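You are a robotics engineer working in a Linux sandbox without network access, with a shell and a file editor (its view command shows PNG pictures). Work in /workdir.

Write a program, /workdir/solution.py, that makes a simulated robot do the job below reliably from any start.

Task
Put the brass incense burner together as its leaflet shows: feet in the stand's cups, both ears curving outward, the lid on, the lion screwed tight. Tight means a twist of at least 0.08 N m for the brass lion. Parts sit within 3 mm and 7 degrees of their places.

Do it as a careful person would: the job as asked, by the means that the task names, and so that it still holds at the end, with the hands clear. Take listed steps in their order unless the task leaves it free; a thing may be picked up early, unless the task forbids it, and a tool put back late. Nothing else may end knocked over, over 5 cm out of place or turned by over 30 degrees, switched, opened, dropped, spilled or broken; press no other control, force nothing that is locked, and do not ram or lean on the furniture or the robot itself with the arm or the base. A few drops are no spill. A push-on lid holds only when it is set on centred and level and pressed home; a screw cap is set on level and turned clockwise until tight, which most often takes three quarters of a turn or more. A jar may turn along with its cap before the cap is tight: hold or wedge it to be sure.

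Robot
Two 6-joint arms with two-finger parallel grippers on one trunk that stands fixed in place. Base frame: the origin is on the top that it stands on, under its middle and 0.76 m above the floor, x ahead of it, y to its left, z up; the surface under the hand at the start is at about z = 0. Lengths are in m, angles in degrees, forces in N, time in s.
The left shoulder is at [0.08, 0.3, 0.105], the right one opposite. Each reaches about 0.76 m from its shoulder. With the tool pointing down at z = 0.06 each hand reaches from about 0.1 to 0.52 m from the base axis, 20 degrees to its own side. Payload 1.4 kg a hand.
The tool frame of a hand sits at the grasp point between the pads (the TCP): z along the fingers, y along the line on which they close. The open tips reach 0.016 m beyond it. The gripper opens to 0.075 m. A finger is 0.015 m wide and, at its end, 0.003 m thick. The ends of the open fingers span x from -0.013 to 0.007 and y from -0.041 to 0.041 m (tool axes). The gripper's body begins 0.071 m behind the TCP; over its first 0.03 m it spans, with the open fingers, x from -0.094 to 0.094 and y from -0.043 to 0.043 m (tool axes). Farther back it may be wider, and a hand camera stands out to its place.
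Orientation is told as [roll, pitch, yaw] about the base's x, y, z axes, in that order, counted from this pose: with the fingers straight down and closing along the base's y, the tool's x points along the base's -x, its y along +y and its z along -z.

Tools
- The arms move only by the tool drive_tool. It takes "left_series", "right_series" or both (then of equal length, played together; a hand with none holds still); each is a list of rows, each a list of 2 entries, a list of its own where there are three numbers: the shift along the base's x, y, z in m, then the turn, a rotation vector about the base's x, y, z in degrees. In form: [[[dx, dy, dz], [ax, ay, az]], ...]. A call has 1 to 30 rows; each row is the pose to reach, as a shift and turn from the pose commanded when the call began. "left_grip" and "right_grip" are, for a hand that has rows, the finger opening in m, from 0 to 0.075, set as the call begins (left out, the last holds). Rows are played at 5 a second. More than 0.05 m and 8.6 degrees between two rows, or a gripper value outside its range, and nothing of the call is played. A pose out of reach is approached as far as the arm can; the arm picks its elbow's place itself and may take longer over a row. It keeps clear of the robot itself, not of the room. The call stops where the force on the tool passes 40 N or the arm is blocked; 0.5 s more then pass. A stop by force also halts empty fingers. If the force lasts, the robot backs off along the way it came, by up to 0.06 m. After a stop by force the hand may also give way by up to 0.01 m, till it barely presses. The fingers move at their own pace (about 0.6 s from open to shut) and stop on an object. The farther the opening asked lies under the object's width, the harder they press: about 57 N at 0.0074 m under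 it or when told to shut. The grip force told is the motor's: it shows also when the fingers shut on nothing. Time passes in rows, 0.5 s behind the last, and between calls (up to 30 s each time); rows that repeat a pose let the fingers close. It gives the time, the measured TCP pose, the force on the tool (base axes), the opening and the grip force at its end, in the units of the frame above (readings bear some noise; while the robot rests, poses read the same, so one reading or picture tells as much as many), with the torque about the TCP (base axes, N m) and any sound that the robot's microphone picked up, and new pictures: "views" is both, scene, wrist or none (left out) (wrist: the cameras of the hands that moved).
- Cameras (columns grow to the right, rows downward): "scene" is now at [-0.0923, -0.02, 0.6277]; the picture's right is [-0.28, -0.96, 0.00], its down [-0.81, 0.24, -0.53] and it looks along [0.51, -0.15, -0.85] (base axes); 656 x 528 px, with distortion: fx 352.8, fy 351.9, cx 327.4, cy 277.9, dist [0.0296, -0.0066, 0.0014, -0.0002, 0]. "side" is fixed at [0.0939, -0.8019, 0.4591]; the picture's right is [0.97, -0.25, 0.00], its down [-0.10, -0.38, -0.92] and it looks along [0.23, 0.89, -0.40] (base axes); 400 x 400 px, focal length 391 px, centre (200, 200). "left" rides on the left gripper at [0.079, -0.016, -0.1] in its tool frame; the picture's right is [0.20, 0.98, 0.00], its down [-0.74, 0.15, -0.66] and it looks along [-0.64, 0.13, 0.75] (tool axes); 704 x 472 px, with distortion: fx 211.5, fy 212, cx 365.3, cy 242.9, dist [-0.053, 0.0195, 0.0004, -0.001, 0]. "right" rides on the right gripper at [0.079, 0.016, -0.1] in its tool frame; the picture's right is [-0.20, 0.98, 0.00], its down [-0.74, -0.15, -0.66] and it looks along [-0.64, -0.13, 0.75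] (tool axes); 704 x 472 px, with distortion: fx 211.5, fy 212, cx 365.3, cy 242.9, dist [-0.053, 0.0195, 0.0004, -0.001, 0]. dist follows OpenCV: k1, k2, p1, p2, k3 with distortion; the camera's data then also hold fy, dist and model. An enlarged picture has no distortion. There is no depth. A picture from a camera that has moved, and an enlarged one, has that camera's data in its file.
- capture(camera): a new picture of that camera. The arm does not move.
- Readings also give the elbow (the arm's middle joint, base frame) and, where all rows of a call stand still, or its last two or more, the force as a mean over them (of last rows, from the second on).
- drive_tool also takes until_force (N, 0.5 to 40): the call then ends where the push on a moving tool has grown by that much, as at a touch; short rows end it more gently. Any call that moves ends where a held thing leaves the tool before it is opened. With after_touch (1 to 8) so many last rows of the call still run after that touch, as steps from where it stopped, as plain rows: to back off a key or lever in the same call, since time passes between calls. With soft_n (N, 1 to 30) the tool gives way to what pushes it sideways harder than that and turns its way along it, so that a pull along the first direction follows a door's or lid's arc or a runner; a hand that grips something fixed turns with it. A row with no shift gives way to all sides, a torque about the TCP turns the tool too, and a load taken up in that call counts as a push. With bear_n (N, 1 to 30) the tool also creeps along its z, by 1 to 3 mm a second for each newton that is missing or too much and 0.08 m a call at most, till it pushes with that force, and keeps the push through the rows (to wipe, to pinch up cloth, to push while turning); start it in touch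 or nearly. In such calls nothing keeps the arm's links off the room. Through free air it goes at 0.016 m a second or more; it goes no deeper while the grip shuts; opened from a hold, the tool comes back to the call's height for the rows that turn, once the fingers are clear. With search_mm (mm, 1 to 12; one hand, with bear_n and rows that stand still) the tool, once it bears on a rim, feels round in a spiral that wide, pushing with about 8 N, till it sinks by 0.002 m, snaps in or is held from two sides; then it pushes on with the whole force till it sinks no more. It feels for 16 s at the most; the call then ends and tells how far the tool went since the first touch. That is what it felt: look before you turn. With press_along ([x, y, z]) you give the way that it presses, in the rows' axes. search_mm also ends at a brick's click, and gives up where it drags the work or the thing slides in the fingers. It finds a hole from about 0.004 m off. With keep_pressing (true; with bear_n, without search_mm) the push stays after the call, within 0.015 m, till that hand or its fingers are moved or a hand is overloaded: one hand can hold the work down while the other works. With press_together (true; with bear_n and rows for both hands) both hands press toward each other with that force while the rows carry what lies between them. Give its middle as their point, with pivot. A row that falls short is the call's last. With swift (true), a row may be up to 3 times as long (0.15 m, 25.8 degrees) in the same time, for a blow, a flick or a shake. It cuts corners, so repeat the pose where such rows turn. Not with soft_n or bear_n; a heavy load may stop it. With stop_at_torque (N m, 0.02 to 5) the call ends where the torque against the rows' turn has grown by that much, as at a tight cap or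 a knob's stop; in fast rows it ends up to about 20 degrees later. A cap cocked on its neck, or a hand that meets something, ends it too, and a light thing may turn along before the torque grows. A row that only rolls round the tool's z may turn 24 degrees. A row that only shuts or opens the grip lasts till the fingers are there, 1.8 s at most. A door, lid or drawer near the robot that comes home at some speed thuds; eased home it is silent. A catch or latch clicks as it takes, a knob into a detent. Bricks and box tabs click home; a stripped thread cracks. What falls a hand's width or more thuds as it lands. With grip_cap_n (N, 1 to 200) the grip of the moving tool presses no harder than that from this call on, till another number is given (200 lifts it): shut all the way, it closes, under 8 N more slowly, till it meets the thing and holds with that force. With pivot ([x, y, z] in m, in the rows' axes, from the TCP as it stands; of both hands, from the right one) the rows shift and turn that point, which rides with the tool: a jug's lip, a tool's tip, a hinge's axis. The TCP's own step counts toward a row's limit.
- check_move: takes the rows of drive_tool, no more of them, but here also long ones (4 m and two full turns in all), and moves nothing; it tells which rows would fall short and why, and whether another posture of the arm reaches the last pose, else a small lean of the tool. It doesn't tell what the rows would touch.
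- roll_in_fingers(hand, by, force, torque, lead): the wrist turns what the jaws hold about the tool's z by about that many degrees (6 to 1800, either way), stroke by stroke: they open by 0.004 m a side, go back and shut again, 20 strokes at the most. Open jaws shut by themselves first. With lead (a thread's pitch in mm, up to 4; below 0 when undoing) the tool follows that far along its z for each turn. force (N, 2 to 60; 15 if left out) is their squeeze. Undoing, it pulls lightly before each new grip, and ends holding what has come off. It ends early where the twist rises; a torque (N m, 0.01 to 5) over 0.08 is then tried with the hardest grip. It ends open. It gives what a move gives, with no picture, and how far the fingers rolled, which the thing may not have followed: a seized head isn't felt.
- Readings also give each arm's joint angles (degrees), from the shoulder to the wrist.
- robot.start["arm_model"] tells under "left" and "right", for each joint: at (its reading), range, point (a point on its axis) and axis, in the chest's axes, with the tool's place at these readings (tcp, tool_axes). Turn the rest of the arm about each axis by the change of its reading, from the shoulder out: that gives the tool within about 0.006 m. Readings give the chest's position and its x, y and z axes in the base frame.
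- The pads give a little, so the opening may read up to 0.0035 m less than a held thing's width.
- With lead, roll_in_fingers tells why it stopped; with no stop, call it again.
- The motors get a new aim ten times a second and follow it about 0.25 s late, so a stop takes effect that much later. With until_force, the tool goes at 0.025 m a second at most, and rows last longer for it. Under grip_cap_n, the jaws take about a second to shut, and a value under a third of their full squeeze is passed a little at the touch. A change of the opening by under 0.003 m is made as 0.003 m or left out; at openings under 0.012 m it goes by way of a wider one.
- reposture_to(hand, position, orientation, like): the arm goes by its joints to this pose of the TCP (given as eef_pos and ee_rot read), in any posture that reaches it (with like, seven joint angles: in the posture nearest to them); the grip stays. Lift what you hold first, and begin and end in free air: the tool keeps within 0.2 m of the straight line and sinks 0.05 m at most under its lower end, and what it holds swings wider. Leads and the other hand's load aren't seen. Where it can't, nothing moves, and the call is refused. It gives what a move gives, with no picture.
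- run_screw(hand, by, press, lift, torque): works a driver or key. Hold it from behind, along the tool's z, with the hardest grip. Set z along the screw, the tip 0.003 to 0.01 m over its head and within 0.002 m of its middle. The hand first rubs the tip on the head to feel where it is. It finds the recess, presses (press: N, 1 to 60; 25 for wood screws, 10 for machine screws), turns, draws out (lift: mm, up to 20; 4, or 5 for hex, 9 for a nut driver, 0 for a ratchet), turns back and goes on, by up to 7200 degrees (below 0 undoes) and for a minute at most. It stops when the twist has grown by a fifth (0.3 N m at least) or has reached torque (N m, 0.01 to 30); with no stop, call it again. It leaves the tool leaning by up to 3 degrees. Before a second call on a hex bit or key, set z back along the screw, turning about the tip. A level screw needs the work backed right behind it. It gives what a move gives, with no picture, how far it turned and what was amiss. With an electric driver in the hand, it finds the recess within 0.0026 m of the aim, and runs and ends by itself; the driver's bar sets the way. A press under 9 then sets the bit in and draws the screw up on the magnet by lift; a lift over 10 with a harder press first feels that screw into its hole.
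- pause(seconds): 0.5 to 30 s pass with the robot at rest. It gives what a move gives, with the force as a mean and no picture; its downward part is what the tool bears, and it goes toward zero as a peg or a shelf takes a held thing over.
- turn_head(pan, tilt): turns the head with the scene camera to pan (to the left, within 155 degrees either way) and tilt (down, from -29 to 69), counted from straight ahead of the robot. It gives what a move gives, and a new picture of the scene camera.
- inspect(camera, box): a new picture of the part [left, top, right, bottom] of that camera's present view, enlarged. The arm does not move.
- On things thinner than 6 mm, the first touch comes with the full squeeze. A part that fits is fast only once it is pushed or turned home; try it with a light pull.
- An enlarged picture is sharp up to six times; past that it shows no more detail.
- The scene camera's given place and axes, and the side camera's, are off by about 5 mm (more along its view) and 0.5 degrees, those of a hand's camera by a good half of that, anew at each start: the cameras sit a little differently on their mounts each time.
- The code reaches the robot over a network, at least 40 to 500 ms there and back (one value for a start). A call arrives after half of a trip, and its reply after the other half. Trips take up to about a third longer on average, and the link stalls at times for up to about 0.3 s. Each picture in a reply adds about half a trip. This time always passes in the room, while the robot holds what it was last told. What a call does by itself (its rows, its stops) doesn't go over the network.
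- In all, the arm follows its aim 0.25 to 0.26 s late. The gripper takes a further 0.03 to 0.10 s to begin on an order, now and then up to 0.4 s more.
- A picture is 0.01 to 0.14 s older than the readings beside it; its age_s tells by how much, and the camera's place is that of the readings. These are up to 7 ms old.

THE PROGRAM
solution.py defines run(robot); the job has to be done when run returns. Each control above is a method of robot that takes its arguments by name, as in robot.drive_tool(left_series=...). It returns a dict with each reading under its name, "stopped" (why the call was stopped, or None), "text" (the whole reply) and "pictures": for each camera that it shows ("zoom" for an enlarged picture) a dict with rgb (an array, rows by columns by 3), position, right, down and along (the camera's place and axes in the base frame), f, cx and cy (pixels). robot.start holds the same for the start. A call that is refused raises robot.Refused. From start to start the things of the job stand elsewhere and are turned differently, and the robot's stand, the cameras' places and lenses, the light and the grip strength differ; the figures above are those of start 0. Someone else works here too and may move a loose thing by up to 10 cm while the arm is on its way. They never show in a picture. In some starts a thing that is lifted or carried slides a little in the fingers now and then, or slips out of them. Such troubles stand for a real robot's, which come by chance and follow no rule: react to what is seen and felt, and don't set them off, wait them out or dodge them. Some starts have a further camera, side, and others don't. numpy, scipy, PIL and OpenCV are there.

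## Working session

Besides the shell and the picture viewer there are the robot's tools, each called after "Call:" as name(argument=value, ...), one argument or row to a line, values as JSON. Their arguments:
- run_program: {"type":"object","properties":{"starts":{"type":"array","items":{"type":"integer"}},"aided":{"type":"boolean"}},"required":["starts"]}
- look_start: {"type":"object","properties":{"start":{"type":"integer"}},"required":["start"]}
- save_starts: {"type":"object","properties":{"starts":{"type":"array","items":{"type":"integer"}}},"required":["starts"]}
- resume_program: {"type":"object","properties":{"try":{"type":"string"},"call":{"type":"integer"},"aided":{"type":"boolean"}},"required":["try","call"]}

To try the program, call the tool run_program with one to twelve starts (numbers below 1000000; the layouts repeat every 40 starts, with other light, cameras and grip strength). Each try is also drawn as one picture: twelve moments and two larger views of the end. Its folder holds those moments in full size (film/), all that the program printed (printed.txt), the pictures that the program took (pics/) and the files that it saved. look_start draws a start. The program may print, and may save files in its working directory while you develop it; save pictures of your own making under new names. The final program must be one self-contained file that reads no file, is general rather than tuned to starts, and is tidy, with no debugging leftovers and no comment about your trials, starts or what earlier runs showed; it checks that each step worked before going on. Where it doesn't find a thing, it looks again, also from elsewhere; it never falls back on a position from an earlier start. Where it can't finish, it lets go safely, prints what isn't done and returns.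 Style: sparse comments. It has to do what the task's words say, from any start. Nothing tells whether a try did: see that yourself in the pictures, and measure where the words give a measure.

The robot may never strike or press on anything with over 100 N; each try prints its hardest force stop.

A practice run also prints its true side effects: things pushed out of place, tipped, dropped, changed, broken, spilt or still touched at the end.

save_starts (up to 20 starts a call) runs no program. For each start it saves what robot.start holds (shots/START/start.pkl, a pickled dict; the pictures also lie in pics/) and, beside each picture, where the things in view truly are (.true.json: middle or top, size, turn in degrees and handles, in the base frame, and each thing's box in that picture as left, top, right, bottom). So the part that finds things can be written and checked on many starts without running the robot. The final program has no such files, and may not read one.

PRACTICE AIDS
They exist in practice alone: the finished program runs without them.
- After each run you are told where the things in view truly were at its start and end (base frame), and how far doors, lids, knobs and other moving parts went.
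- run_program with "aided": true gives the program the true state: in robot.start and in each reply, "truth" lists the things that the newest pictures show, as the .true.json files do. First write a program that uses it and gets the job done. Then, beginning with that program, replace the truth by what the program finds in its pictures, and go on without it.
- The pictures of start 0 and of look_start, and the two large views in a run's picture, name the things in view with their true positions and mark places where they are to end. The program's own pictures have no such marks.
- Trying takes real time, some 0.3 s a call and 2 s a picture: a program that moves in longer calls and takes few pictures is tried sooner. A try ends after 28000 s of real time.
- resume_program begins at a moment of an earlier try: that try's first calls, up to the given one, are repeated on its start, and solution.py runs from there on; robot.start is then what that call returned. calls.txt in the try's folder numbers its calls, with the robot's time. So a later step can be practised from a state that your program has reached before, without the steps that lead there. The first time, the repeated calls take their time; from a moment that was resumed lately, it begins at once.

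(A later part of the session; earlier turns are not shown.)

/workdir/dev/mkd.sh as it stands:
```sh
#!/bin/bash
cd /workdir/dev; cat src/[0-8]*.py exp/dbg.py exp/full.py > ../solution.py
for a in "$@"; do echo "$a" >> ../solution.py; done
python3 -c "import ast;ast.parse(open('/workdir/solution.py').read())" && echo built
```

```bash
cd /workdir/dev; cat src/89_job.py; cat src/70_handle.py
```

```text
# ---------------------------------------------------------------- the job

ATTEMPTS = 20


class Job(Screwing):
    """Takes one step at a time from what the cameras show, and starts afresh after any trouble."""

    def undone(self):
        left = [f"the {part.kind} is not in its place" for part in self.pieces if not part.home]
        return left if self.tight else [*left, "the lion is not screwed tight"]

    def survey(self):
        self.park(*self.arms)
        self.overview()
        if not self.stand.sure:
            self.search([self.stand])
        if not self.stand.sure:
            raise Trouble("the stand is not to be found")
        for arm in self.arms:
            if arm.misses % 3 == 2 and not arm.held:
                arm.forget()
        if not all(arm.calibrated for arm in self.arms):
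            for arm in self.arms:
                if not arm.calibrated:
                    self.calibrate(arm)
                    self.park(arm)
            self.search([part for part in self.parts if not part.sure])

    def advance(self):
        """Takes up the next part or, planning anew for the way in which it is held, takes it on."""
        steps = self.schedule()
        due = steps[0].part
        if not due.sure:
            if due.astray or due.T is None:
                self.search([due])
            if not due.sure:
                due.astray = True
                raise Trouble(f"the {due.kind} is not to be found")
        toppled = not self.bowl.home and not self.holder(self.bowl) and self.bowl.T[2, 2] < 0.96
        part, move = (self.bowl, self.righting()) if toppled else self.choose(steps)
        if not move:
            return self.shove(part, *self.shoving(part))
        try:
            if toppled:
                self.stand_up(move.arm, move.grip, move.target)
            elif not move.arm.held:
                self.pick(move.arm, part, move.grip)
            elif move.seat is not None:
                self.seat(move.arm, move.seat)
            elif move.taken:
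                self.hand_over(move.arm, move.target, move.taken)
            else:
                self.put_down(move.arm, move.target)
        except Trouble as trouble:
            if not isinstance(trouble, Moved):
                self.shun(part, move)
                move.arm.setbacks += 1
            raise

    def lose(self, arm):
        """Takes a load that is no longer held to have fallen, into its seat if it was just over it."""
        arm.expect()
        part, arm.held, arm.weight = arm.held, None, 0
        part.sure, part.astray, part.last_place = False, True, part.middle
        seat, miss = self.nearest_seat(part, part.T)
        part.T = None
        if np.linalg.norm(miss[:3]) < 0.03:
            part.carrier, part.seat, part.T = self.carrier_of(part), seat, self.carrier_of(part).T @ seat

    def withdraw(self):
        """Frees the hands from whatever they were at. A load stays in the hand unless it is in its seat."""
        for arm in sorted(self.arms, key=lambda arm: bool(arm.held)):
            arm.play([arm.q + arm.lead(arm.q)] * 4)
            if arm.held and (arm.gap < 0.5 * arm.grip.width or self.sunk(arm)):
                self.lose(arm)
            if not arm.held:
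                arm.set_grip(arm.opening)
            if np.abs(arm.q - arm.parking).max() > 5 * DEG:
                self.back_off(arm)
                with contextlib.suppress(Blocked):
                    self.park(arm)

    def work(self):
        self.survey()
        for _ in range(60):
            if not self.undone():
                return
            if all(part.home for part in self.pieces):
                self.screw()
            else:
                self.tight = False
                self.advance()
            if not any(arm.held for arm in self.arms):
                self.survey()

    def let_go(self):
        self.withdraw()
        for arm in self.arms:
            if arm.held:
                self.put_down(arm, self.put_away(arm.held).target)
                self.park(arm)


def run(robot):
    job = Job(robot)
    for arm in job.arms:
        with contextlib.suppress(Trouble, robot.Refused):
            arm.follow([arm.tucked(0), arm.parking])
    for attempt in range(ATTEMPTS):
        try:
            if attempt:
                job.withdraw()
            job.work()
            break
        except Exception as trouble:
            print("Trying again:", trouble)
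    for _ in range(3 if job.undone() else 0):
        try:
            job.let_go()
            break
        except Exception as trouble:
            print("Cannot let go yet:", trouble)
    print("Not done: " + "; ".join(job.undone()) if job.undone() else "The burner is assembled.")


# ---------------------------------------------------------------- taking and setting down

# How deep each part goes into its seat, its weight, the grip on it, and the height of the end that goes in first.
DEPTH = {"bowl": 0.008, "ear": 0.017, "lid": 0.007, "lion": 0.0045}
WEIGHT = {"bowl": 4.0, "ear": 0.7, "lid": 0.8, "lion": 0.7}
SQUEEZE = {"bowl": 40, "ear": 200, "lid": 25, "lion": 25}
TIP = {"bowl": 0, "ear": -0.017, "lid": 0, "lion": 0}


def rocked(T, angle):
    """Poses that rock a part about its own x and y."""
    turns = np.arange(9) * np.pi / 4 if angle else [0]
    return [T @ pose(axes=rot(angle * np.array([np.sin(t), np.sin(2 * t), 0]))) for t in turns]


class Hands(Planner):
    """Takes parts up, passes them on and sets them down."""

    def beside(self, part):
        """A part, and what is near enough to be measured with it."""
        if part.carrier or part is self.stand:
            return [part, *(p for p in self.burner() if p is not part)]
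        in_block = self.loose(part) and self.block.sure and np.linalg.norm(self.block.middle - part.middle) < 0.07
        return [part, self.block] if in_block else [part]

    def approach(self, arm, part, grip, lift=0.5):
        """Brings the open fingers to just short of a grip, by sight."""
        self.travel(arm, arm.joints_for(backed(part.T @ grip.hand, APPROACH, lift)), grip.opening)
        self.look(arm, self.beside(part), [part] if part.carrier else None)
        if self.loose(part):
            self.glance(arm)
        self.slide(arm, backed(part.T @ grip.hand, 0.025, lift))
        self.look(arm, self.beside(part), [part] if part.carrier else None)

    def grasp(self, arm, part, grip, squeeze=None):
        arm.settle(self.slide(arm, part.T @ grip.hand, 0.004), PAD, 1.2 * MM, 4)
        if np.linalg.norm(apply(arm.true(arm.q), PAD) - apply(part.T @ grip.hand, PAD)) > 6 * MM:
            raise Trouble(f"the fingers do not get to the {part.kind}")
        arm.set_grip(0, grip_cap_n=squeeze or SQUEEZE[part.kind])
        if not -0.005 < arm.gap - grip.width < 0.004:
            raise Trouble(f"the fingers missed the {part.kind}")
        part.unseat()
        part.astray = False
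        arm.held, arm.hold, arm.grip, arm.setbacks = part, inv(grip.hand), grip, 0
        arm.weight, arm.weight_at = WEIGHT[part.kind], apply(arm.hold, part.shape.middle)

    def release(self, arm):
        arm.expect()
        arm.held, arm.weight = None, 0
        arm.play([arm.q + arm.lead(arm.q)] * 2)
        arm.set_grip(arm.opening)
        self.back_off(arm)

    def carry(self, arm, poses):
        """Leads the load through some poses."""
        path = [arm.joints_for(T @ inv(arm.hold)) for T in poses]
        if (arm.chain.room(np.array(path)) < -DEG).any():
            raise Trouble("a pose is out of reach")
        arm.follow(path, learn=False)

    def draw_out(self, arm, ear, block):
        """Works an ear up out of its socket in small steps, and rocks it if it sticks there."""
        upright = pose(ear.T[:3, 3], rot(EZ * yaw_of(ear.T)))
        for rock in (0, 2.5 * DEG, 5 * DEG):
            for height in np.arange(0, 0.034, 0.003):
                tenon = shifted(upright, (height - 0.01) * EZ)
                self.carry(arm, [T @ pose(0.01 * EZ) for T in rocked(tenon, rock)])
                lifted = offset(arm.true(arm.q) @ arm.hold, upright)[2]
                if lifted > 0.021 or height - lifted > 0.014:
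                    break
            with contextlib.suppress(Trouble):
                self.look(arm, block, grip=doubt(1.5, 1.5, 3, 3))
                if offset(ear.T, upright)[2] > 0.016:
                    return
            self.slide(arm, upright @ inv(arm.hold), 0.003, learn=False)
        self.release(arm)
        raise Trouble("the ear sticks in its socket")

    def pick(self, arm, part, grip):
        self.approach(arm, part, grip)
        if part.carrier and part.sit():
            return self.back_off(arm)
        block, end = [p for p in self.beside(part) if p is self.block], shifted(part.T @ grip.hand, HOVER * EZ)
        self.grasp(arm, part, grip)
        if part.kind == "ear" and part.T[2, 2] > 0.9:
            self.draw_out(arm, part, block)
        self.slide(arm, end, 0.004, learn=False)
        self.look(arm, [], grip=doubt(1.5, 1.5, 3, 3))

    def stand_up(self, arm, grip, hanging):
        """Lifts the toppled bowl in so light a grip that it swings upright."""
        self.approach(arm, self.bowl, grip)
        self.grasp(arm, self.bowl, grip, 12)
        self.slide(arm, hanging, 0.004, learn=False)
        arm.set_grip(0, grip_cap_n=SQUEEZE["bowl"])
        arm.hold = max((pivoted(np.eye(4), angle * DEG) @ arm.hold for angle in range(0, 360, 3)),
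                       key=lambda hold: (hanging @ hold)[2, 2])
        arm.weight_at = apply(arm.hold, self.bowl.shape.middle)
        self.look(arm, [], grip=doubt(2, 2, 6, 6))

    def shove(self, part, arm, hand, push):
        grip = Grip(inv(part.T) @ hand, 0, 0.002, 0)
        self.approach(arm, part, grip)
        start = shifted(hand, (part.T @ grip.hand - hand)[:3, 3] * [1, 1, 0])
        arm.settle(self.slide(arm, start, 0.004), FINGERTIP, 1.5 * MM, 3)
        self.slide(arm, shifted(start, push), 0.004, learn=False)
        part.T, part.sure, part.astray, part.last_place = None, False, True, part.middle + push
        self.back_off(arm)

    def hand_over(self, giver, place, grip):
        part, taker = giver.held, self.other(giver)
        self.travel(giver, giver.joints_for(place @ inv(giver.hold)))
        self.look(giver, [])
        self.approach(taker, part, grip, 0)
        self.grasp(taker, part, grip)
        self.release(giver)
        self.park(giver)
        self.look(taker, [], grip=doubt(1.5, 1.5, 3, 3))

    def put_down(self, arm, place):
        part = arm.held
        self.travel(arm, arm.joints_for(shifted(place, HOVER * EZ) @ inv(arm.hold)))
        for height in (0.012, 0.004):
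            if arm.misses < 3:
                self.look(arm, [])
            self.slide(arm, shifted(place, height * EZ) @ inv(arm.hold), 0.004)
        self.slide(arm, shifted(place, -0.003 * EZ) @ inv(arm.hold), 0.002, learn=False)
        self.release(arm)
        part.T, part.sure = place, False
        part.detours += 1

    def watch(self, arm, carrier):
        """Measures the load against its carrier."""
        self.look(arm, self.beside(carrier), [arm.held, carrier])

    def sunk(self, arm):
        """Tells whether an arm's load has gone down into a seat."""
        miss = self.nearest_seat(arm.held, arm.true(arm.q) @ arm.hold)[1]
        return np.hypot(*miss[:2]) < 3 * MM and abs(miss[2]) < 2.2 * MM and np.linalg.norm(miss[3:5]) < 8 * DEG

    def align(self, arm, carrier, seat, height):
        """Holds the load this high over its seat, by sight."""
        part, tip = arm.held, TIP[arm.held.kind] * EZ
        for _ in range(5):
            self.watch(arm, carrier)
            goal = shifted(carrier.T @ seat, height * EZ)
            miss, turn = apply(goal, tip) - apply(part.T, tip), np.linalg.norm(offset(goal, part.T)[3:])
            if np.hypot(*miss[:2]) < 0.8 * MM and abs(miss[2]) < 2 * MM and turn < 1.5 * DEG or self.sunk(arm):
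                return
            if np.linalg.norm(miss) > 3 * MM:
                self.slide(arm, goal @ inv(arm.hold))
            arm.settle(self.vetted(arm, arm.joints_for(goal @ inv(arm.hold))), apply(arm.hold, tip), 0.6 * MM, 4)

    def lower(self, arm, carrier, seat, drift):
        """Lowers the load into its seat, against a drift that is expected on the way. Tells whether it went in."""
        part, depth, goal, left = arm.held, DEPTH[arm.held.kind], shifted(carrier.T @ seat, -drift), np.inf
        for height in (*np.arange(depth, 0, -0.004), 0, -0.002, -0.004):
            path = self.line(arm, shifted(goal, height * EZ) @ inv(arm.hold), 0.002)
            before, left = left, offset(arm.true(arm.q) @ arm.hold, goal)[2]
            lag = 6 * MM if left < depth + 2.5 * MM else 12 * MM
            if not path or left > max(depth - 2 * MM, height + lag, before - 1.5 * MM):
                break
            arm.follow(path, learn=False)
        for rock in (2 * DEG, 4 * DEG, 0):
            self.watch(arm, carrier)
            left = offset(part.T, carrier.T @ seat)[2]
            if left < 1.5 * MM or part is not self.lion and left > depth - 2.5 * MM or not rock:
                return left < 1.5 * MM
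            self.carry(arm, rocked(shifted(carrier.T @ seat, -0.004 * EZ), rock))

    def seat(self, arm, seat):
        part, carrier, drift = arm.held, self.carrier_of(arm.held), np.zeros(3)
        self.travel(arm, arm.joints_for(shifted(carrier.T @ seat, HOVER * EZ) @ inv(arm.hold)))
        for _ in range(5):
            self.align(arm, carrier, seat, DEPTH[part.kind] + 0.005)
            if self.lower(arm, carrier, seat, drift):
                break
            miss = apply(part.T - carrier.T @ seat, TIP[part.kind] * EZ)
            drift[:2] = np.clip(drift + 0.6 * miss, -2.5 * MM, 2.5 * MM)[:2]
        else:
            raise Trouble(f"the {part.kind} does not go into its place")
        part.carrier, part.seat = carrier, seat
        self.release(arm)
        self.look(arm, self.beside(part), [part, carrier])
        if not part.sit():
            raise Trouble(f"the {part.kind} did not stay in its place")
```

```bash
cd /workdir/dev; cp -r src src_bak7; ./mkd.sh ATTEMPTS=12 "RESUME='/workdir/runs/051_start148/ck_10.pkl'"; grep -n checkpoint ../runs/051_start148/log.txt | head -20; cat exp/full.py
```

```text
built
8:  52 checkpoint 01 call 25
21: 120 checkpoint 02 call 51
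36: 181 checkpoint 03 call 86
63: 300 checkpoint 04 call 162
80: 389 checkpoint 05 call 205
94: 454 checkpoint 06 call 249
102: 479 checkpoint 07 call 266
118: 521 checkpoint 08 call 294
133: 588 checkpoint 09 call 329
148: 649 checkpoint 10 call 367
153: 663 checkpoint 11 call 375
158: 678 checkpoint 12 call 383
163: 692 checkpoint 13 call 391
168: 706 checkpoint 14 call 399
173: 719 checkpoint 15 call 407
178: 733 checkpoint 16 call 415
183: 747 checkpoint 17 call 423
188: 762 checkpoint 18 call 431


import traceback
def tl(H): return '%.0f'%(np.sign(-H[2,0]+1e-9)*np.arccos(np.clip(-H[2,2],-1,1))/DEG)
def describe(m,P):
    s='%.1f %s w%.0f z%.0f t%s>%s'%(m.cost,m.arm.side[0],m.grip.width/MM,apply(m.grip.hand,PAD)[2]/MM,tl(P@m.grip.hand),tl(m.target@m.grip.hand))
    return s+(' PASS@%s'%(m.target[:3,3]*100).round().astype(int) if m.taken else '' if m.seat is not None else ' DOWN %s'%(m.target[:2,3]*100).round())
_tinit=Trouble.__init__
def tinit(self,*a):
    _tinit(self,*a); log('TROUBLE',*a,'@','<'.join(f.name for f in traceback.extract_stack()[-2:-7:-1]))
Trouble.__init__=tinit
def wrapm(C,name,pre=None,post=None):
    f=getattr(C,name)
    def g(self,*a,**k):
        if pre: pre(self,*a,**k)
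        t0=time.process_time(); r=f(self,*a,**k)
        if post: post(self,r,time.process_time()-t0,*a,**k)
        return r
    setattr(C,name,g)
NCK=[0]
_glance=Table.glance
def glance(self,arm):
    global fit
    f0=fit; S=[]
    def f(views,bodies,*a,**k):
        r=f0(views,bodies,*a,**k); S.append('%s%s%.2f'%(next(n for n in SHAPES if SHAPES[n] is bodies[0].shape)[:3],'W' if views[0].body is arm.hand else 'S',max(r.values(),default=-1))); return r
    fit=f; t0=time.process_time()
    try: _glance(self,arm)
    finally: fit=f0; log('  glance',arm.side[0],*S,'%.1fs'%(time.process_time()-t0))
Table.glance=glance
def ckpt(self,*a,**k):
    NCK[0]+=1; save(self,'%02d'%NCK[0])
wrapm(Job,'advance',ckpt); wrapm(Job,'screw',ckpt)
wrapm(Job,'choose',None,lambda c,r,t,steps: log('MOVE',r[0].kind,describe(r[1],r[0].T) if r[1] else 'none - -','%.0fs'%t))
for nm in ('stand_up','shove','find_load','calibrate','hand_over','put_down','seat','withdraw','let_go','lose','draw_out','enter','leave'):
    wrapm(Job,nm,lambda c,*a,nm=nm,**k: log(nm,*[x.side for x in a if isinstance(x,Arm)],*['%s t%.0f %.0f..%.0f'%(x.arm.side,x.tilt/DEG,x.low/DEG,x.high/DEG) for x in a if isinstance(x,Sweep)]))
wrapm(Job,'search',lambda c,w: w and log('search',*[p.kind for p in w]))
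wrapm(Job,'grasp',None,lambda c,r,t,arm,part,grip,*a: log('  grasp',part.kind,'gap %.1f of %.1f'%(arm.gap/MM,grip.width/MM)))
wrapm(Job,'lower',None,lambda c,r,t,arm,carrier,seat,drift: log('  lower',r,offset(arm.held.T,carrier.T@seat)/U))
wrapm(Job,'align',None,lambda c,r,t,arm,carrier,seat,h: log('  align',offset(arm.held.T,shifted(carrier.T@seat,h*EZ))/U))
wrapm(Part,'sit',None,lambda p,r,t: (p.kind!='lion' or not r) and log('  sit',p.kind,r,offset(inv(p.carrier.T)@p.T,min(SEATS[p.kind],key=lambda s:np.abs(s-inv(p.carrier.T)@p.T).sum()))/U))
wrapm(Job,'stroke',None,lambda c,r,t,sw,angle,sq,push: log('  stroke %.0f push %d'%(angle/DEG,push)))
wrapm(Job,'watch_lion',None,lambda c,r,t,arm: log('  lion head %.0f yaw %.1f vents %.1f gap %.2f sup %.2f'%(c.heading/DEG,yaw_of(c.lion.T)/DEG,wrap(r,VENT_ANGLE)/DEG,c.lion.seat[2,3]/MM-KNOB_TOP,c.lion.support),'true',tyaw(c,'lion'),tyaw(c,'lid'),'%.1fs'%t))
def tyaw(c,n):
    T=c.robot.last.get('truth') or []
    T=T['things'] if isinstance(T,dict) else T
    return next((t['yaw'] for t in T if t['name'].endswith(n)),None)
wrapm(Arm,'set_grip',None,lambda a,r,t,g,**k: g==0 and log('   shut',a.side,'%.1f'%(a.gap/MM),a.reply[a.side+'_grasp_force']))
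wrapm(Job,'travel',None,lambda c,r,t,a,*x,**k: a.held and log('   carried gap %.1f'%(a.gap/MM)))
_run=run
def run(robot):
    global Job
    resume=globals().get('RESUME')
    if resume:
        J=Job; c=restore(J,robot,resume); NCK[0]=50; return again(c)
    R=Counted(robot)
    try: _run(R)
    except BaseException:
        log('CRASH',traceback.format_exc()); raise
    finally: log('END calls',R.n,'cpu %.0f'%time.process_time(),CELL[0] and CELL[0].undone())
def again(job):
    mishaps=(Trouble, job.robot.Refused)
    once=[1] if not globals().get('SURVEY') else []; sv=job.survey
    def survey():
        if once: once.pop()
        else: sv()
    job.survey=survey
    for attempt in range(globals().get('ATTEMPTS',20)):
        try:
            if attempt: job.withdraw()
            job.work(); break
        except mishaps as trouble: print("Trying again:", trouble)
    log('END calls',job.robot.n,job.undone())
_withdraw=Job.withdraw
def withdraw(self):
    import sys
    e=PRINTED and PRINTED[-1]
    if e and not isinstance(e,Trouble): log('CRASH caught',''.join(traceback.format_exception(e)))
    PRINTED.clear(); _withdraw(self)
Job.withdraw=withdraw
PRINTED=[]; _print=print
def print(*a,**k):
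    PRINTED.extend(x for x in a if isinstance(x,Exception)); _print(*a,**k)
```

```bash
cd /workdir/dev; cat src/65_steps.py
```

```text
# ---------------------------------------------------------------- planning the assembly

AIR = np.array([pose(place, axes) for place in itertools.product((0.3, 0.21, 0.39), (0, -0.12, 0.12), (0.19, 0.28))
                for axes in Rotation.random(400, int(1000 * sum(place))).as_matrix()])
HANDOVER, SET_DOWN, AWKWARD = 3, 5, 11
# One part's turn: the seats that it may take, where they lie, and the things that are in the way by then.
Step = collections.namedtuple("Step", "part seats goals bodies")


class Planner(Cell):
    """Works out how each part gets to its seat: in one grip, by way of the other hand, or by way of the table."""

    def __init__(self, robot):
        super().__init__(robot)
        self.shunned = {part: np.zeros((2, len(grips_of(part.kind).hand))) for part in self.pieces}

    def on_the_table(self, places):
        """Which places lie well among the things that stand on the table, and so are safe from its edges."""
        things = [apply(body.T, body.shape.hull) for body in self.obstacles(self.leaflet)]
        if self.leaflet:
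            things.append(apply(self.leaflet.T, [0.21 * EX, -0.21 * EX]))
        walls = ConvexHull(np.vstack(things)[:, :2]).equations
        return (places @ walls[:, :2].T + walls[:, 2]).max(1) < -0.03

    def spots(self, part, count=10):
        """Bare places on the table with room round them, well spread."""
        places = self.chart.places[::5, ::5].reshape(-1, 2)
        own = np.linalg.norm(self.chart.places - part.middle[:2], axis=2) < part.shape.radius + 0.01
        bare = cv2.blur((self.chart.bare | own).astype(np.float32), (41, 41))[::5, ::5].ravel() > 0.85
        others = np.vstack([apply(body.T, body.shape.sparse)[:, :2] for body in self.obstacles(part)])
        space = np.minimum(cKDTree(others).query(places)[0] - part.shape.radius,
                           np.linalg.norm(places - self.stand.T[:2, 3], axis=1) - 0.13)
        space[~bare | ~self.on_the_table(places) | (places[:, 0] < 0.13)] = 0
        chosen = []
        while len(chosen) < count and space.max() > 0.015:
            chosen.append((places[space.argmax()], space.max()))
            space[np.linalg.norm(places - chosen[-1][0], axis=1) < 0.06] = 0
        return chosen

    def stage(self, part, poses, bodies, costs=0):
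        stage = Stage(self.arms, part, grips_of(part.kind), poses, bodies, costs)
        stage.costs += self.shunned[part][:, None]
        return stage

    def shun(self, part, move):
        """Makes grips like one that has failed dearer."""
        alike = np.einsum("nij,ij->n", grips_of(part.kind).hand[:, :3, :3], move.grip.hand[:3, :3]) > 2.8
        costs = self.shunned[part][self.arms.index(move.arm)]
        costs[alike] = 2 * costs[alike] + 0.5

    def on_table(self, part, bodies):
        """The stage of being set down on a free spot, or None."""
        rests = RESTS[part.kind][:{"ear": 4, "lion": 3}.get(part.kind, 1 if part.T[2, 2] > 0 else 2)]
        stops = [(resting(part.kind, down, xy, yaw * DEG), SET_DOWN + max(0.05 - space, 0) / 0.02)
                 for xy, space in self.spots(part) for down in rests for yaw in range(0, 360, 24)]
        if stops:
            return self.stage(part, [T for T, _ in stops], bodies, [cost / 2 for _, cost in stops])

    def at_start(self, part, bodies):
        """The stage of being taken up, or of being in a hand already."""
        stage, arm = self.stage(part, [part.T], bodies), self.holder(part)
        if arm:
            stage.checked[0] = True
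            stage.costs[:] = np.inf
            stage.costs[self.arms.index(arm), 0, nearest_grip(stage.grips, inv(arm.hold))] = 0
        return stage

    def passing(self):
        """What it costs to pass an ear between the hands, for each grip of the left and each grip of the right."""
        grips, left = grips_of("ear"), self.arms[0]
        low = apply(grips.hand, PAD[None])[:, 0, 2] < 0.032
        hands = np.stack([backed(grips.hand, way, 0) for way in (0, 0.04)], 1)
        kept = (left.balls[:, 3] > 0.01) | (np.arange(len(left.balls)) % 2 == 0)
        ours, theirs = (arm.gripper(hands, grips.opening[:, None])[:, :, kept] for arm in self.arms)
        radii = left.balls[kept, 3]
        radii[-1] += 0.015  # each camera needs a free view
        cramped, reach = np.full((2, len(low), len(low)), np.inf)
        for n in range(len(low)):
            m = np.flatnonzero(grips.width > 0.025 if low[n] else low & (grips.width[n] > 0.025))
            gap = apart(theirs[m], radii, ours[n], np.tile(radii, 2)).min(1)
            cramped[n, m] = np.where(gap > 0.01, np.maximum(0.022 - gap, 0) / 0.006, np.inf)
        for poses in np.split(AIR, 18):
            costs = Stage(self.arms, self.ears[0], grips, poses, [], poses[:, 2, 3], 0).costs
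            for n, column in enumerate(costs[0].T):
                k = np.isfinite(column)
                reach[n] = np.minimum(reach[n], (column[k, None] + costs[1, k]).min(0, initial=np.inf))
        return HANDOVER + np.array([reach + cramped, (reach + cramped).T])

    def at_goal(self, step):
        """The stage of being seated, at once (direct) or, for an ear, after passing from hand to hand."""
        stage = self.stage(step.part, step.goals, step.bodies)
        stage.direct = stage.costs
        if step.part.kind == "ear":
            stage.check(0)
            for _ in range(2):
                stage.passed = self.passing + (stage.costs[::-1] + stage.grips.cost)
                stage.costs = np.minimum(stage.direct, stage.passed.min(2)[:, None])
        return stage

    def can_meet(self, hands):
        """Tells whether the two hands can have these poses, and each can come and go past the other."""
        ways = []
        for arm, hand in zip(self.arms, hands):
            q, back = arm.joints_for(hand), arm.joints_for(backed(hand, APPROACH, 0))
            if min(arm.chain.room(q), arm.chain.room(back)) < 2 * DEG:
                return False
            path = np.array([q, *between(back, arm.rest, 16)])
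            ways.append(arm.bulk(path, np.array([arm.true(q) for q in path]), 0.05))
        radii, links = self.arms[0].radii, slice(-len(LINK_BALLS), None)
        return all(apart(one[0, links], radii[links], two[0], radii) > 0.02 and apart(one[0], radii, two[0], radii) > 0
                   and apart(one[1:], radii, two[0], radii).min() > 0.015 for one, two in (ways, ways[::-1]))

    def meeting(self, part, a, n, m):
        """A pose in the air at which arm a can pass a part from grip n to the other arm's grip m, or None."""
        grips = some(grips_of(part.kind), [m, n] if a else [n, m])
        air = Stage(self.arms, part, grips, AIR, self.obstacles(part), AIR[:, 2, 3], 0)
        for _ in range(150):
            total = air.costs[0, :, 0] + air.costs[1, :, 1]
            k = total.argmin()
            if np.isinf(total[k]):
                break
            if not air.checked[k]:
                air.check(k)
                continue
            if self.can_meet(AIR[k] @ air.hands[[0, 1], [0, 1]]):
                return AIR[k]
            air.costs[0, k] = np.inf

    def estimate(self, step, detour=np.inf):
        """The cost of a step, given a flat price for going by way of the table."""
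        end = self.at_goal(step)
        cost = np.inf if step.part.T is None else cheapest([self.at_start(step.part, step.bodies), end])[0]
        return min(cost, detour + min(end.direct.min(), detour))

    def straight(self, step):
        """The best move toward a part's seat that does not set it down, or None."""
        start, end = self.at_start(step.part, step.bodies), self.at_goal(step)
        for _ in range(20):
            cost, a, n, k = cheapest([start, end])
            move = Move(cost, self.arms[a], some(start.grips, n), step.goals[k], step.seats[k])
            if np.isinf(cost) or end.costs[a, k, n] == end.direct[a, k, n]:
                return move if np.isfinite(cost) else None
            m = end.passed[a, n].argmin()
            place = self.meeting(step.part, a, n, m)
            if place is not None:
                return move._replace(target=place, seat=None, taken=some(start.grips, m))
            end.passed[a, n, m] = np.inf
            end.costs[a, k, n] = min(end.direct[a, k, n], end.passed[a, n].min())

    def detour(self, step):
        """The best move that sets a part down where it is easier to seat from when its turn comes, or None."""
        start = self.at_start(step.part, self.obstacles(step.part))
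        table, end = self.on_table(step.part, [*start.bodies, *step.bodies]), self.at_goal(step)
        for stages in ([start, table, end], [start, table, table, end]) if table else ():
            cost, a, n, k = cheapest(stages)
            if np.isfinite(cost):
                return Move(cost, self.arms[a], some(start.grips, n), table.poses[k])

    def rehearse(self, order):
        """The steps of seating parts in this order, given as pairs of a part and its seats."""
        then, steps = {}, []
        for part, seats in order:
            carrier = then.get(self.carrier_of(part), self.carrier_of(part))
            bodies = [*self.obstacles(part, *then), *then.values()]
            steps.append(Step(part, seats, [carrier.T @ seat for seat in seats], bodies))
            then[part] = Body(steps[-1].goals[0], part.shape)
        return steps

    def schedule(self):
        """The steps that are left, with the bowl turned and the ears shared out in the easiest way."""
        def urgency(ear):
            return self.loose(ear), ear.T is None

        ears = sorted((ear for ear in self.ears if not ear.home), key=urgency)
        turns = list(itertools.permutations(ears)) if len(set(map(urgency, ears))) == 1 else [ears]
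        sockets = [seat for seat in SEATS["ear"] if not any(ear.home and ear.seat is seat for ear in self.ears)]
        bowls = [[]] if self.bowl.home else [[(self.bowl, [seat])] for seat in SEATS["bowl"]]
        options = [bowl + [(ear, [seat]) for ear, seat in zip(turn, seats)]
                   for bowl in bowls for turn in turns for seats in itertools.permutations(sockets)]
        best = min(options, key=lambda order: len(options) > 1 and sum(
            self.estimate(step, 14) for step in self.rehearse(order)))
        return self.rehearse(best + [(part, SEATS[part.kind]) for part in (self.lid, self.lion) if not part.home])

    def choose(self, steps):
        """The next part to move and how, if there is a way. One that the growing burner would shut in goes first."""
        due, *later = steps
        for step in steps:
            arm = self.holder(step.part)
            if arm and arm.misses > 2:
                return step.part, self.put_away(step.part)
            if arm and (step is not due or arm.setbacks > 2):
                return step.part, self.detour(step) or self.put_away(step.part)
        for step in later if self.loose(due.part) else []:
            part = step.part
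            if part.sure and part.detours < 2 and np.linalg.norm(part.middle[:2] - self.stand.T[:2, 3]) < 0.2:
                cost = self.estimate(step)
                move = self.detour(step) if cost > AWKWARD else None
                if move and move.cost < cost:
                    return part, move
        moves = [self.straight(due)]
        if due.part.detours < 6 and (not moves[0] or moves[0].cost > AWKWARD):
            moves.append(self.detour(due))
        if not any(moves):
            return self.make_room(due.part)
        return due.part, min(filter(None, moves), key=first)

    def put_away(self, part):
        """The best move that sets a part down on any free spot, if need be just as it hangs in the hand."""
        start, arm = self.at_start(part, self.obstacles(part)), self.holder(part)
        table = self.on_table(part, start.bodies)
        cost, a, n, k = cheapest([start, table]) if table else NO_WAY
        if np.isfinite(cost):
            return Move(cost, self.arms[a], some(start.grips, n), table.poses[k])
        for xy, _ in self.spots(part) if arm else []:
            q = arm.eased(heading_pose([*xy, 0.08], arm.bearing(xy), 15 * DEG))
            if not np.isnan(q).any():
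                centres, radii = arm.volume([q], OPEN)
                lowest = (centres[0, :, 2] - radii).min()
                return Move(0, arm, arm.grip, shifted(arm.true(q) @ arm.hold, (0.005 - lowest) * EZ))

    def make_room(self, part):
        """For a part that cannot get to its seat: moves a loose neighbour away, or else the part itself."""
        others = [p for p in self.pieces if p is not part and p.sure and self.loose(p) and not p.detours
                  and np.linalg.norm(p.middle - part.middle) < 0.14 and not self.holder(part)]
        for mover in [*sorted(others, key=lambda p: np.linalg.norm(p.middle - part.middle)), part]:
            if move := self.put_away(mover):
                return mover, move
        return part, None

    def righting(self):
        """A move that takes the toppled bowl by the neck and lifts it till it hangs, or None."""
        bowl = self.bowl
        start = self.at_start(bowl, self.obstacles(bowl))
        start.check(0)
        hands = bowl.T @ start.grips.hand
        slopes = np.abs(hands[:, 2, 1])
        costs = np.where(slopes < 0.55, start.costs[:, 0] + 15 * slopes, np.inf)
        hanging = [*apply(bowl.T, 0.035 * EZ)[:2], apply(bowl.T, bowl.shape.hull)[:, 2].min() + 0.125]
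        for a, n in sorted(np.argwhere(np.isfinite(costs)), key=lambda index: costs[tuple(index)]):
            for angle in sorted(range(-48, 49, 12), key=abs):
                T = pivoted(hands[n], angle * DEG)
                T = shifted(T, hanging - apply(T, PAD))
                if T[2, 2] < -0.65 and np.isfinite(self.arms[a].strain(self.arms[a].joints_for(T))):
                    return Move(costs[a, n], self.arms[a], some(start.grips, n), T)

    def pushes(self, part):
        """Ways to push a part toward open table: how good each is, where the fingertips start, and the direction."""
        bodies, cloud = self.obstacles(part), apply(part.T, part.shape.cloud)
        cramped, low = distance(bodies, cloud[None], 0, 0.06)[0], cloud[cloud[:, 2] < 0.025]
        for axes in (rot(EZ * turn * DEG) for turn in range(0, 360, 20)):
            way, end = axes[:, 0], part.middle + 0.05 * axes[:, 0]
            space = distance(bodies, cloud + np.multiply.outer([0.015, 0.03, 0.05], way)[:, None], 0, 0.06)
            if space.min() < min(cramped, 0.004) or not self.on_the_table(end[None, :2])[0]:
                continue
            along, across, _ = ((low - part.middle) @ axes).T
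            for aside in np.linspace(across.min() + 0.005, across.max() - 0.005, 5):
                tip = part.middle + axes @ [along[np.abs(across - aside) < 0.012].min(initial=0) - 0.012, aside, 0]
                homeward = -np.linalg.norm(end[:2] - [0.27, np.sign(end[1]) * 0.15])
                yield 100 * space[-1] - 50 * abs(aside) + 20 * homeward, np.r_[tip[:2], 0.009], way

    def shoving(self, part):
        """The best way to push a part with the shut fingertips: arm, pose of the hand and push."""
        bodies, itself, options = self.obstacles(part), [Body(part.T, part.shape)], []
        for (appeal, tip, way), arm in itertools.product(self.pushes(part), self.arms):
            hands = np.array([heading_pose(tip, arm.bearing(tip) + swing * DEG, tilt * DEG) @ turned(roll)
                              @ pose(-FINGERTIP) for swing in range(-80, 81, 20) for tilt in range(5, 66, 15)
                              for roll in (-60, 0, 60)])
            ways = np.stack([backed(hands, APPROACH), backed(hands, 0.025), hands,
                             shifted(hands, 0.03 * way), shifted(hands, 0.06 * way)], 1)
            strain = arm.strain(arm.chain.ik(ways)).max(1)
            ways, strain = ways[np.isfinite(strain)], strain[np.isfinite(strain)]
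            if len(ways):
                centres = arm.bulk(arm.chain.ik(ways), ways, 0.002)
                spare = np.min([distance(bodies, centres, arm.radii, 0.01).min(1),
                                distance(itself, centres[:, :3], arm.radii, 0.01).min(1),
                                (centres[..., 2] - arm.radii).min((1, 2)) + 0.002], 0)
                scores = np.where(spare > 0.002, appeal - strain + 500 * spare, -np.inf)
                options.append((scores.max(), arm, ways[scores.argmax(), 2], 0.06 * way))
        score, *shove = max(options, key=first, default=[-np.inf])
        if np.isinf(score):
            raise Trouble(f"there is no way to move the {part.kind}")
        return shove
```

```bash
cd /workdir; tail -3 solution.py; sed -n 140,160p runs/051_start148/log.txt
```

```text
    PRINTED.extend(x for x in a if isinstance(x,Exception)); _print(*a,**k)
ATTEMPTS=12
RESUME='/workdir/runs/051_start148/ck_10.pkl'
 618   grasp lid gap 21.2 of 21.6
 622  look 49 r ok x1 lid:0.49/0.76 hand [-0.8 -1.  -1.6 -0.3  0.1  0.1] subj [-1.3 -6.6 21.4  0.8] hold [-0.9 -0.3 -0.6 -0.6 -0.7 -0.5] 0.2s
 622 put_down right
 622   glance r staW0.58 bloS0.77 earW0.64 earS0.80 lioS0.69 0.3s
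 625    carried gap 21.2
 625  look 50 r ok x1 lid:0.50/0.85 hand [ 0.8 -0.6 -0.2 -0.1 -0.1 -0.1] subj [-15.2  24.5  11.7  -0.8] hold [-0.   0.1 -0.  -0.   0.  -0.1] 0.2s
 628  look 51 r ok x1 lid:0.53/0.80 hand [ 0.5 -0.5 -0.5 -0.2 -0.1 -0. ] subj [ -0.1   2.2 -24.6   0.1] hold [ 0.1  0.2  0.1 -0.3  0.1  0.1] 0.2s
 649 overview 0.6s stand [291.7  71.4  17.2] d[  0.  -0. -10.] bowl [291.6  72.1  77.5] d[ -0.  -0. -10.] lid [210.8 240.9  25. ] d[ -0.   0. -10.] block [458.    5.4  13.9] d[  0.  -0. -10.] ear [362.1  91.5 125. ] d[  1.   0. -10.] ear [219.2  82.2  14.6] d[ -0. -10.  -1.] lion [139.6 -69.6  11.2] d[-10.   3.   1.]
 649 checkpoint 10 call 367
 649 MOVE ear none - - 4s
 649 TROUBLE there is no way to move the ear @ shoving<advance<g<work<run
 649 withdraw
 663 overview 0.5s stand [291.7  71.4  17.2] d[  0.  -0. -10.] bowl [291.6  72.1  77.6] d[ -0.  -0. -10.] lid [210.8 240.9  25. ] d[ -0.   0. -10.] block [458.    5.4  13.9] d[  0.  -0. -10.] ear [362.   91.5 125.1] d[  1.   0. -10.] ear [219.3  82.2  14.6] d[ -0. -10.  -1.] lion [139.7 -69.6  10.9] d[-10.   3.   1.]
 663 checkpoint 11 call 375
 663 MOVE ear none - - 4s
 663 TROUBLE there is no way to move the ear @ shoving<advance<g<work<run
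 663 withdraw
 678 overview 0.5s stand [291.7  71.4  17.2] d[  0.  -0. -10.] bowl [291.6  72.1  77.5] d[ -0.  -0. -10.] lid [210.8 240.9  25. ] d[ -0.   0. -10.] block [458.    5.4  13.9] d[  0.  -0. -10.] ear [362.1  91.5 125. ] d[  1.   0. -10.] ear [219.3  82.2  14.6] d[ -0. -10.  -1.] lion [139.8 -69.6  10.7] d[-10.   3.   1.]
 678 checkpoint 12 call 383
 678 MOVE ear none - - 4s
 678 TROUBLE there is no way to move the ear @ shoving<advance<g<work<run
```

Call:
resume_program(
  try="051_start148",
  call=367,
  aided=true,
)

```text
start 148: the program ran to its end; ended at 1986 s after 705 calls; force stops 0; side effects: none; picture: runs/052_start148/film.png
truly, at the start (base frame, m): burner stand middle [0.297, 0.071, 0.017], turned -45.0 degrees; burner bowl middle [0.27, -0.117, 0.052], turned -66.0 degrees; burner lid middle [0.233, 0.216, 0.025], turned -18.0 degrees; burner ear middle [0.343, 0.178, 0.012], turned -20.0 degrees; burner ear middle [0.212, 0.019, 0.012], turned -140.0 degrees; brass lion middle [0.163, 0.128, 0.01], turned 94.0 degrees; burner leaflet middle [0.487, 0.218, 0.133], turned -45.0 degrees; wooden ear block middle [0.463, 0.004, 0.014], turned -45.0 degrees; sweets box leaflet middle [0.602, 0.432, 0.133], turned 135.0 degrees; dining chair middle [0.491, -0.207, -0.342], turned -132.0 degrees
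truly, at the end (base frame, m): burner stand middle [0.297, 0.071, 0.017], turned -45.0 degrees; burner bowl middle [0.297, 0.071, 0.078], turned -166.0 degrees; burner lid middle [0.296, 0.07, 0.148], turned -158.0 degrees; burner ear middle [0.367, 0.088, 0.128], turned 14.0 degrees; burner ear middle [0.227, 0.053, 0.128], turned -166.0 degrees; brass lion middle [0.297, 0.072, 0.189], turned -27.0 degrees; burner leaflet middle [0.487, 0.218, 0.133], turned -45.0 degrees
Trying again: a pose is out of reach
Trying again: stopped in row 11 (right hand): the held thing left the tool; the commanded pose is now the measured one
Trying again: a pose is out of reach
Trying again: a pose is out of reach
```

```bash
cd /workdir; grep -v -e '  look' -e glance runs/052_start148/log.txt | cut -c1-220 | head -150
```

```text
 649 checkpoint 51 call 367
 649 MOVE ear none - - 27s
 649 shove left
 707 overview 4.0s stand [291.6  71.2  17.2] d[  0.  -0. -10.] bowl [291.6  72.1  77.7] d[ -0.  -0. -10.] lid [210.8 240.9  24.9] d[ -0.   0. -10.] block [458.1   5.3  13.9] d[  0.  -0. -10.] ear [362.   91.4 125.2] d[  
 707 checkpoint 52 call 386
 707 MOVE ear 11.4 r w11 z9 t2>2 DOWN [ 27. -17.] 3s
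 738    shut right 10.0 52.4
 738   grasp ear gap 10.0 of 11.0
 741 checkpoint 53 call 406
 741 MOVE ear 11.3 r w11 z9 t2>2 DOWN [ 27. -17.] 2s
 741 put_down right
 778    carried gap 10.0
 802 overview 0.6s stand [291.7  71.3  17.2] d[  0.  -0. -10.] bowl [291.5  72.   77.6] d[ -0.  -0. -10.] lid [210.8 240.9  24.9] d[  0.   0. -10.] block [458.1   5.3  13.9] d[  0.  -0. -10.] ear [362.   91.4 125.2] d[  
 802 checkpoint 54 call 425
 802 MOVE ear 5.1 r w11 z25 t8>92 1s
 820    shut right 11.6 51.8
 820   grasp ear gap 11.6 of 11.0
 823 checkpoint 55 call 441
 823 MOVE ear 4.2 r w11 z25 t8>92 0s
 823 seat right
 840    carried gap 11.2
 858   align [-0.3 -0.3 -0.2 -0.1 -0.1  0. ]
 865 TROUBLE a pose is out of reach @ carry<lower<g<seat<g
 865 withdraw
 886    carried gap 11.2
 886 overview 0.6s stand [291.6  71.3  17.2] d[  0.  -0. -10.] bowl [291.4  72.   77.7] d[ -0.  -0. -10.] lid [210.8 240.9  24.9] d[ -0.   0. -10.] block [458.1   5.3  13.9] d[  0.  -0. -10.] ear [362.   91.5 125.2] d[  
 886 checkpoint 56 call 476
 886 MOVE ear 14.7 r w11 z25 t22>15 DOWN [ 26. -15.] 2s
 886 put_down right
 895    carried gap 11.2
 914 overview 0.6s stand [291.6  71.3  17.2] d[  0.  -0. -10.] bowl [291.4  71.9  77.6] d[ -0.  -0. -10.] lid [210.8 240.9  24.9] d[ -0.   0. -10.] block [458.1   5.3  13.9] d[  0.  -0. -10.] ear [362.   91.5 125.2] d[  
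 914 checkpoint 57 call 495
 914 MOVE ear 6.9 r w11 z25 t7>92 1s
 934    shut right 11.6 52.7
 934   grasp ear gap 11.6 of 11.0
 938 checkpoint 58 call 512
 938 MOVE ear 5.0 r w11 z25 t7>92 0s
 938 seat right
 956    carried gap 10.4
 965   align [ 0.6 -0.4 -0.6  0.2 -0.   0.2]
 981   lower True [-0.2  0.3  0.1  0.9 -0.9  0.5]
 988   sit ear True [ 0.4 -0.4  0.4 -0.4  2.7 -0.1]
 997 overview 0.6s stand [291.6  71.3  17.2] d[  0.  -0. -10.] bowl [291.3  71.9  77.7] d[ -0.  -0. -10.] lid [210.8 240.9  24.9] d[  0.   0. -10.] block [458.1   5.3  13.9] d[  0.  -0. -10.] ear [362.   91.5 125.5] d[  
 997 checkpoint 59 call 546
 997 MOVE lid 0.0 r w22 z38 t52>51 1s
1028    shut right 21.2 24.9
1028   grasp lid gap 21.2 of 21.6
1028    STOPPED stopped in row 11 (right hand): the held thing left the tool; the commanded pose is now the measured one
1031 TROUBLE stopped in row 11 (right hand): the held thing left the tool; the commanded pose is now the measured one @ play<play<follow<slide<pick
1031 withdraw
1035 lose right
1048 overview 2.9s stand [291.6  71.3  17.2] d[  0.  -0. -10.] bowl [291.3  71.9  77.8] d[ -0.  -0. -10.] lid [214.5 235.4  24.9] d[  0.   0. -10.] block [458.1   5.4  13.9] d[ -0.  -0. -10.] ear [361.9  91.5 125.7] d[  
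1048 checkpoint 60 call 575
1048 MOVE lid 0.0 r w22 z38 t52>51 1s
1078    shut right 21.2 25.0
1078   grasp lid gap 21.2 of 21.6
1082 checkpoint 61 call 594
1082 MOVE lid 0.0 r w22 z38 t51>51 1s
1082 seat right
1090    carried gap 21.2
1122   align [ 0.1 -0.8  0.1 -0.1 -0.  -0.1]
1133   lower True [-0.1  1.1 -0.  -0.3  0.3 -0. ]
1140   sit lid True [-0.2 -0.8 -0.1 -0.1 -0.2  0. ]
1147 overview 0.6s stand [291.6  71.3  17.2] d[  0.  -0. -10.] bowl [291.3  71.9  77.9] d[ -0.  -0. -10.] lid [291.8  72.7 148.1] d[  0.   0. -10.] block [458.    5.4  13.9] d[  0.  -0. -10.] ear [362.2  91.5 125.8] d[  
1147 checkpoint 62 call 639
1147 MOVE lion 0.3 r w23 z4 t4>99 2s
1168    shut right 22.0 23.4
1168   grasp lion gap 22.0 of 23.0
1172 checkpoint 63 call 655
1172 MOVE lion 0.9 r w23 z4 t3>99 2s
1172 seat right
1194    carried gap 22.0
1234   align [-0.6 -0.6 -1.  -0.6  0.2  0.3]
1242 TROUBLE a pose is out of reach @ carry<lower<g<seat<g
1242 withdraw
1262    carried gap 22.0
1262 overview 0.6s stand [291.6  71.3  17.2] d[  0.  -0. -10.] bowl [291.3  71.9  78. ] d[ -0.  -0. -10.] lid [291.8  72.7 148.2] d[  0.   0. -10.] block [458.    5.4  13.9] d[  0.  -0. -10.] ear [362.1  91.5 126. ] d[  
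1262 checkpoint 64 call 707
1262 MOVE lion 2.5 r w23 z4 t16>99 2s
1262 seat right
1278    carried gap 22.0
1314   align [-0.8 -0.4  0.  -0.1  0.4  0.2]
1314    NOTE drive_tool right hand out of reach, approached as far as the arm can: row 3 (row 3: joint 4 at its end (1 is at the shoulder); short by 0.004
1315 TROUBLE a pose is out of reach @ carry<lower<g<seat<g
1315 withdraw
1335    carried gap 22.0
1335 overview 0.6s stand [291.6  71.3  17.2] d[  0.  -0. -10.] bowl [291.3  71.9  77.9] d[ -0.  -0. -10.] lid [291.8  72.7 148.2] d[  0.   0. -10.] block [457.9   5.4  13.9] d[  0.  -0. -10.] ear [362.2  91.5 126. ] d[  
1335 checkpoint 65 call 753
1335 MOVE lion 12.7 r w23 z4 t21>12 DOWN [14. -9.] 11s
1335 put_down right
1355    carried gap 22.0
1376 overview 0.6s stand [291.6  71.3  17.2] d[  0.  -0. -10.] bowl [291.3  71.9  77.9] d[ -0.  -0. -10.] lid [291.8  72.7 148.2] d[  0.   0. -10.] block [458.    5.4  13.9] d[  0.  -0. -10.] ear [362.2  91.5 126. ] d[  
1376 checkpoint 66 call 773
1376 MOVE lion 1.2 l w23 z4 t45>-53 1s
1402    shut left 22.4 25.9
1402   grasp lion gap 22.4 of 23.0
1406 checkpoint 67 call 792
1406 MOVE lion 1.0 l w23 z4 t43>-53 1s
1406 seat left
1421    carried gap 22.0
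1430   align [ 0.  -0.   0.5  0.1  0.1  0.5]
1441   lower True [-0.3  0.1  0.7 -0.2 -0.7  0.3]
1455 overview 0.7s stand [291.6  71.3  17.2] d[  0.  -0. -10.] bowl [291.3  72.   78.1] d[ -0.  -0. -10.] lid [291.9  72.4 148.5] d[  0.   0. -10.] block [458.    5.4  13.9] d[  0.  -0. -10.] ear [361.8  91.7 126.4] d[  
1455 checkpoint 68 call 819
1455 enter right t58 -11..130
1470   lion head 58 yaw 123.6 vents -0.5 gap 3.28 sup 0.48 true 105.0 -26.0 4.4s
1478   lion head 58 yaw 104.2 vents 10.2 gap 3.50 sup 0.47 true 105.0 -26.0 3.5s
1488   lion head 24 yaw 105.7 vents -14.3 gap 3.50 sup 0.51 true 105.0 -26.0 1.2s
1493   lion head -11 yaw 103.9 vents 9.9 gap 3.50 sup 0.56 true 105.0 -26.0 1.3s
1499   lion head 38 yaw 104.8 vents 9.5 gap 3.41 sup 0.49 true 105.0 -26.0 3.9s
1510    shut right 22.0 21.0
1517   stroke 49 push 4
1517   lion head -11 yaw 56.1 vents -8.3 gap 3.43 sup 0.55 true 56.0 -26.0 1.1s
1527   lion head 95 yaw 55.7 vents -7.6 gap 3.18 sup 0.52 true 56.0 -26.0 1.2s
1532   lion head 130 yaw 57.4 vents -6.6 gap 3.17 sup 0.57 true 56.0 -26.0 1.1s
1543    shut right 22.4 19.4
1556   stroke 141 push 4
1556   lion head -11 yaw -81.0 vents 8.6 gap 3.10 sup 0.55 true -82.0 -30.0 1.3s
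1562   lion head 33 yaw -81.6 vents 5.1 gap 3.50 sup 0.57 true -82.0 -30.0 1.3s
1574    shut right 22.0 19.3
1580   stroke 44 push 4
1580   lion head -11 yaw -121.5 vents -0.4 gap 2.89 sup 0.54 true -124.0 -31.0 1.3s
1593   lion head 130 yaw -123.9 vents -2.9 gap 2.70 sup 0.57 true -124.0 -31.0 1.4s
1604    shut right 22.4 21.3
1618   stroke 141 push 4
1618   lion head -11 yaw 103.2 vents -14.1 gap 2.34 sup 0.57 true 101.0 -33.0 1.2s
1624   lion head 37 yaw 100.2 vents 11.6 gap 2.98 sup 0.57 true 101.0 -33.0 1.2s
1635    shut right 22.0 19.8
1642   stroke 48 push 4
1642   lion head -11 yaw 55.1 vents -3.8 gap 2.60 sup 0.55 true 55.0 -31.0 1.1s
1654   lion head 130 yaw 56.2 vents -2.7 gap 2.16 sup 0.57 true 55.0 -31.0 1.2s
1665    shut right 22.8 20.4
1679   stroke 141 push 4
1679   lion head -11 yaw -83.3 vents 11.7 gap 1.84 sup 0.54 true -85.0 -35.0 1.2s
1684   lion head 31 yaw -83.9 vents 8.4 gap 2.19 sup 0.54 true -85.0 -35.0 1.2s
1695    shut right 22.0 19.7
1702   stroke 42 push 4
1702   lion head -11 yaw -121.4 vents 3.6 gap 1.75 sup 0.55 true -124.0 -35.0 1.1s
1715   lion head 130 yaw -123.9 vents 1.1 gap 1.70 sup 0.55 true -124.0 -35.0 1.2s
1726    shut right 22.4 20.0
1740   stroke 141 push 4
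1740   lion head -11 yaw 103.1 vents -6.6 gap 1.57 sup 0.51 true 101.0 -41.0 4.1s
1749   lion head 37 yaw 100.2 vents -10.4 gap 1.88 sup 0.57 true 101.0 -41.0 1.3s
1760    shut right 22.0 20.0
1766   stroke 48 push 4
1766   lion head -11 yaw 54.9 vents 2.9 gap 1.40 sup 0.55 true 56.0 -38.0 1.1s
1779   lion head 130 yaw 56.5 vents 4.5 gap 1.33 sup 0.51 true 56.0 -38.0 1.2s
1790    shut right 22.4 20.3
1803   stroke 141 push 4
1803   lion head -11 yaw -80.8 vents -10.3 gap 1.04 sup 0.54 true -82.0 -40.0 1.2s
```

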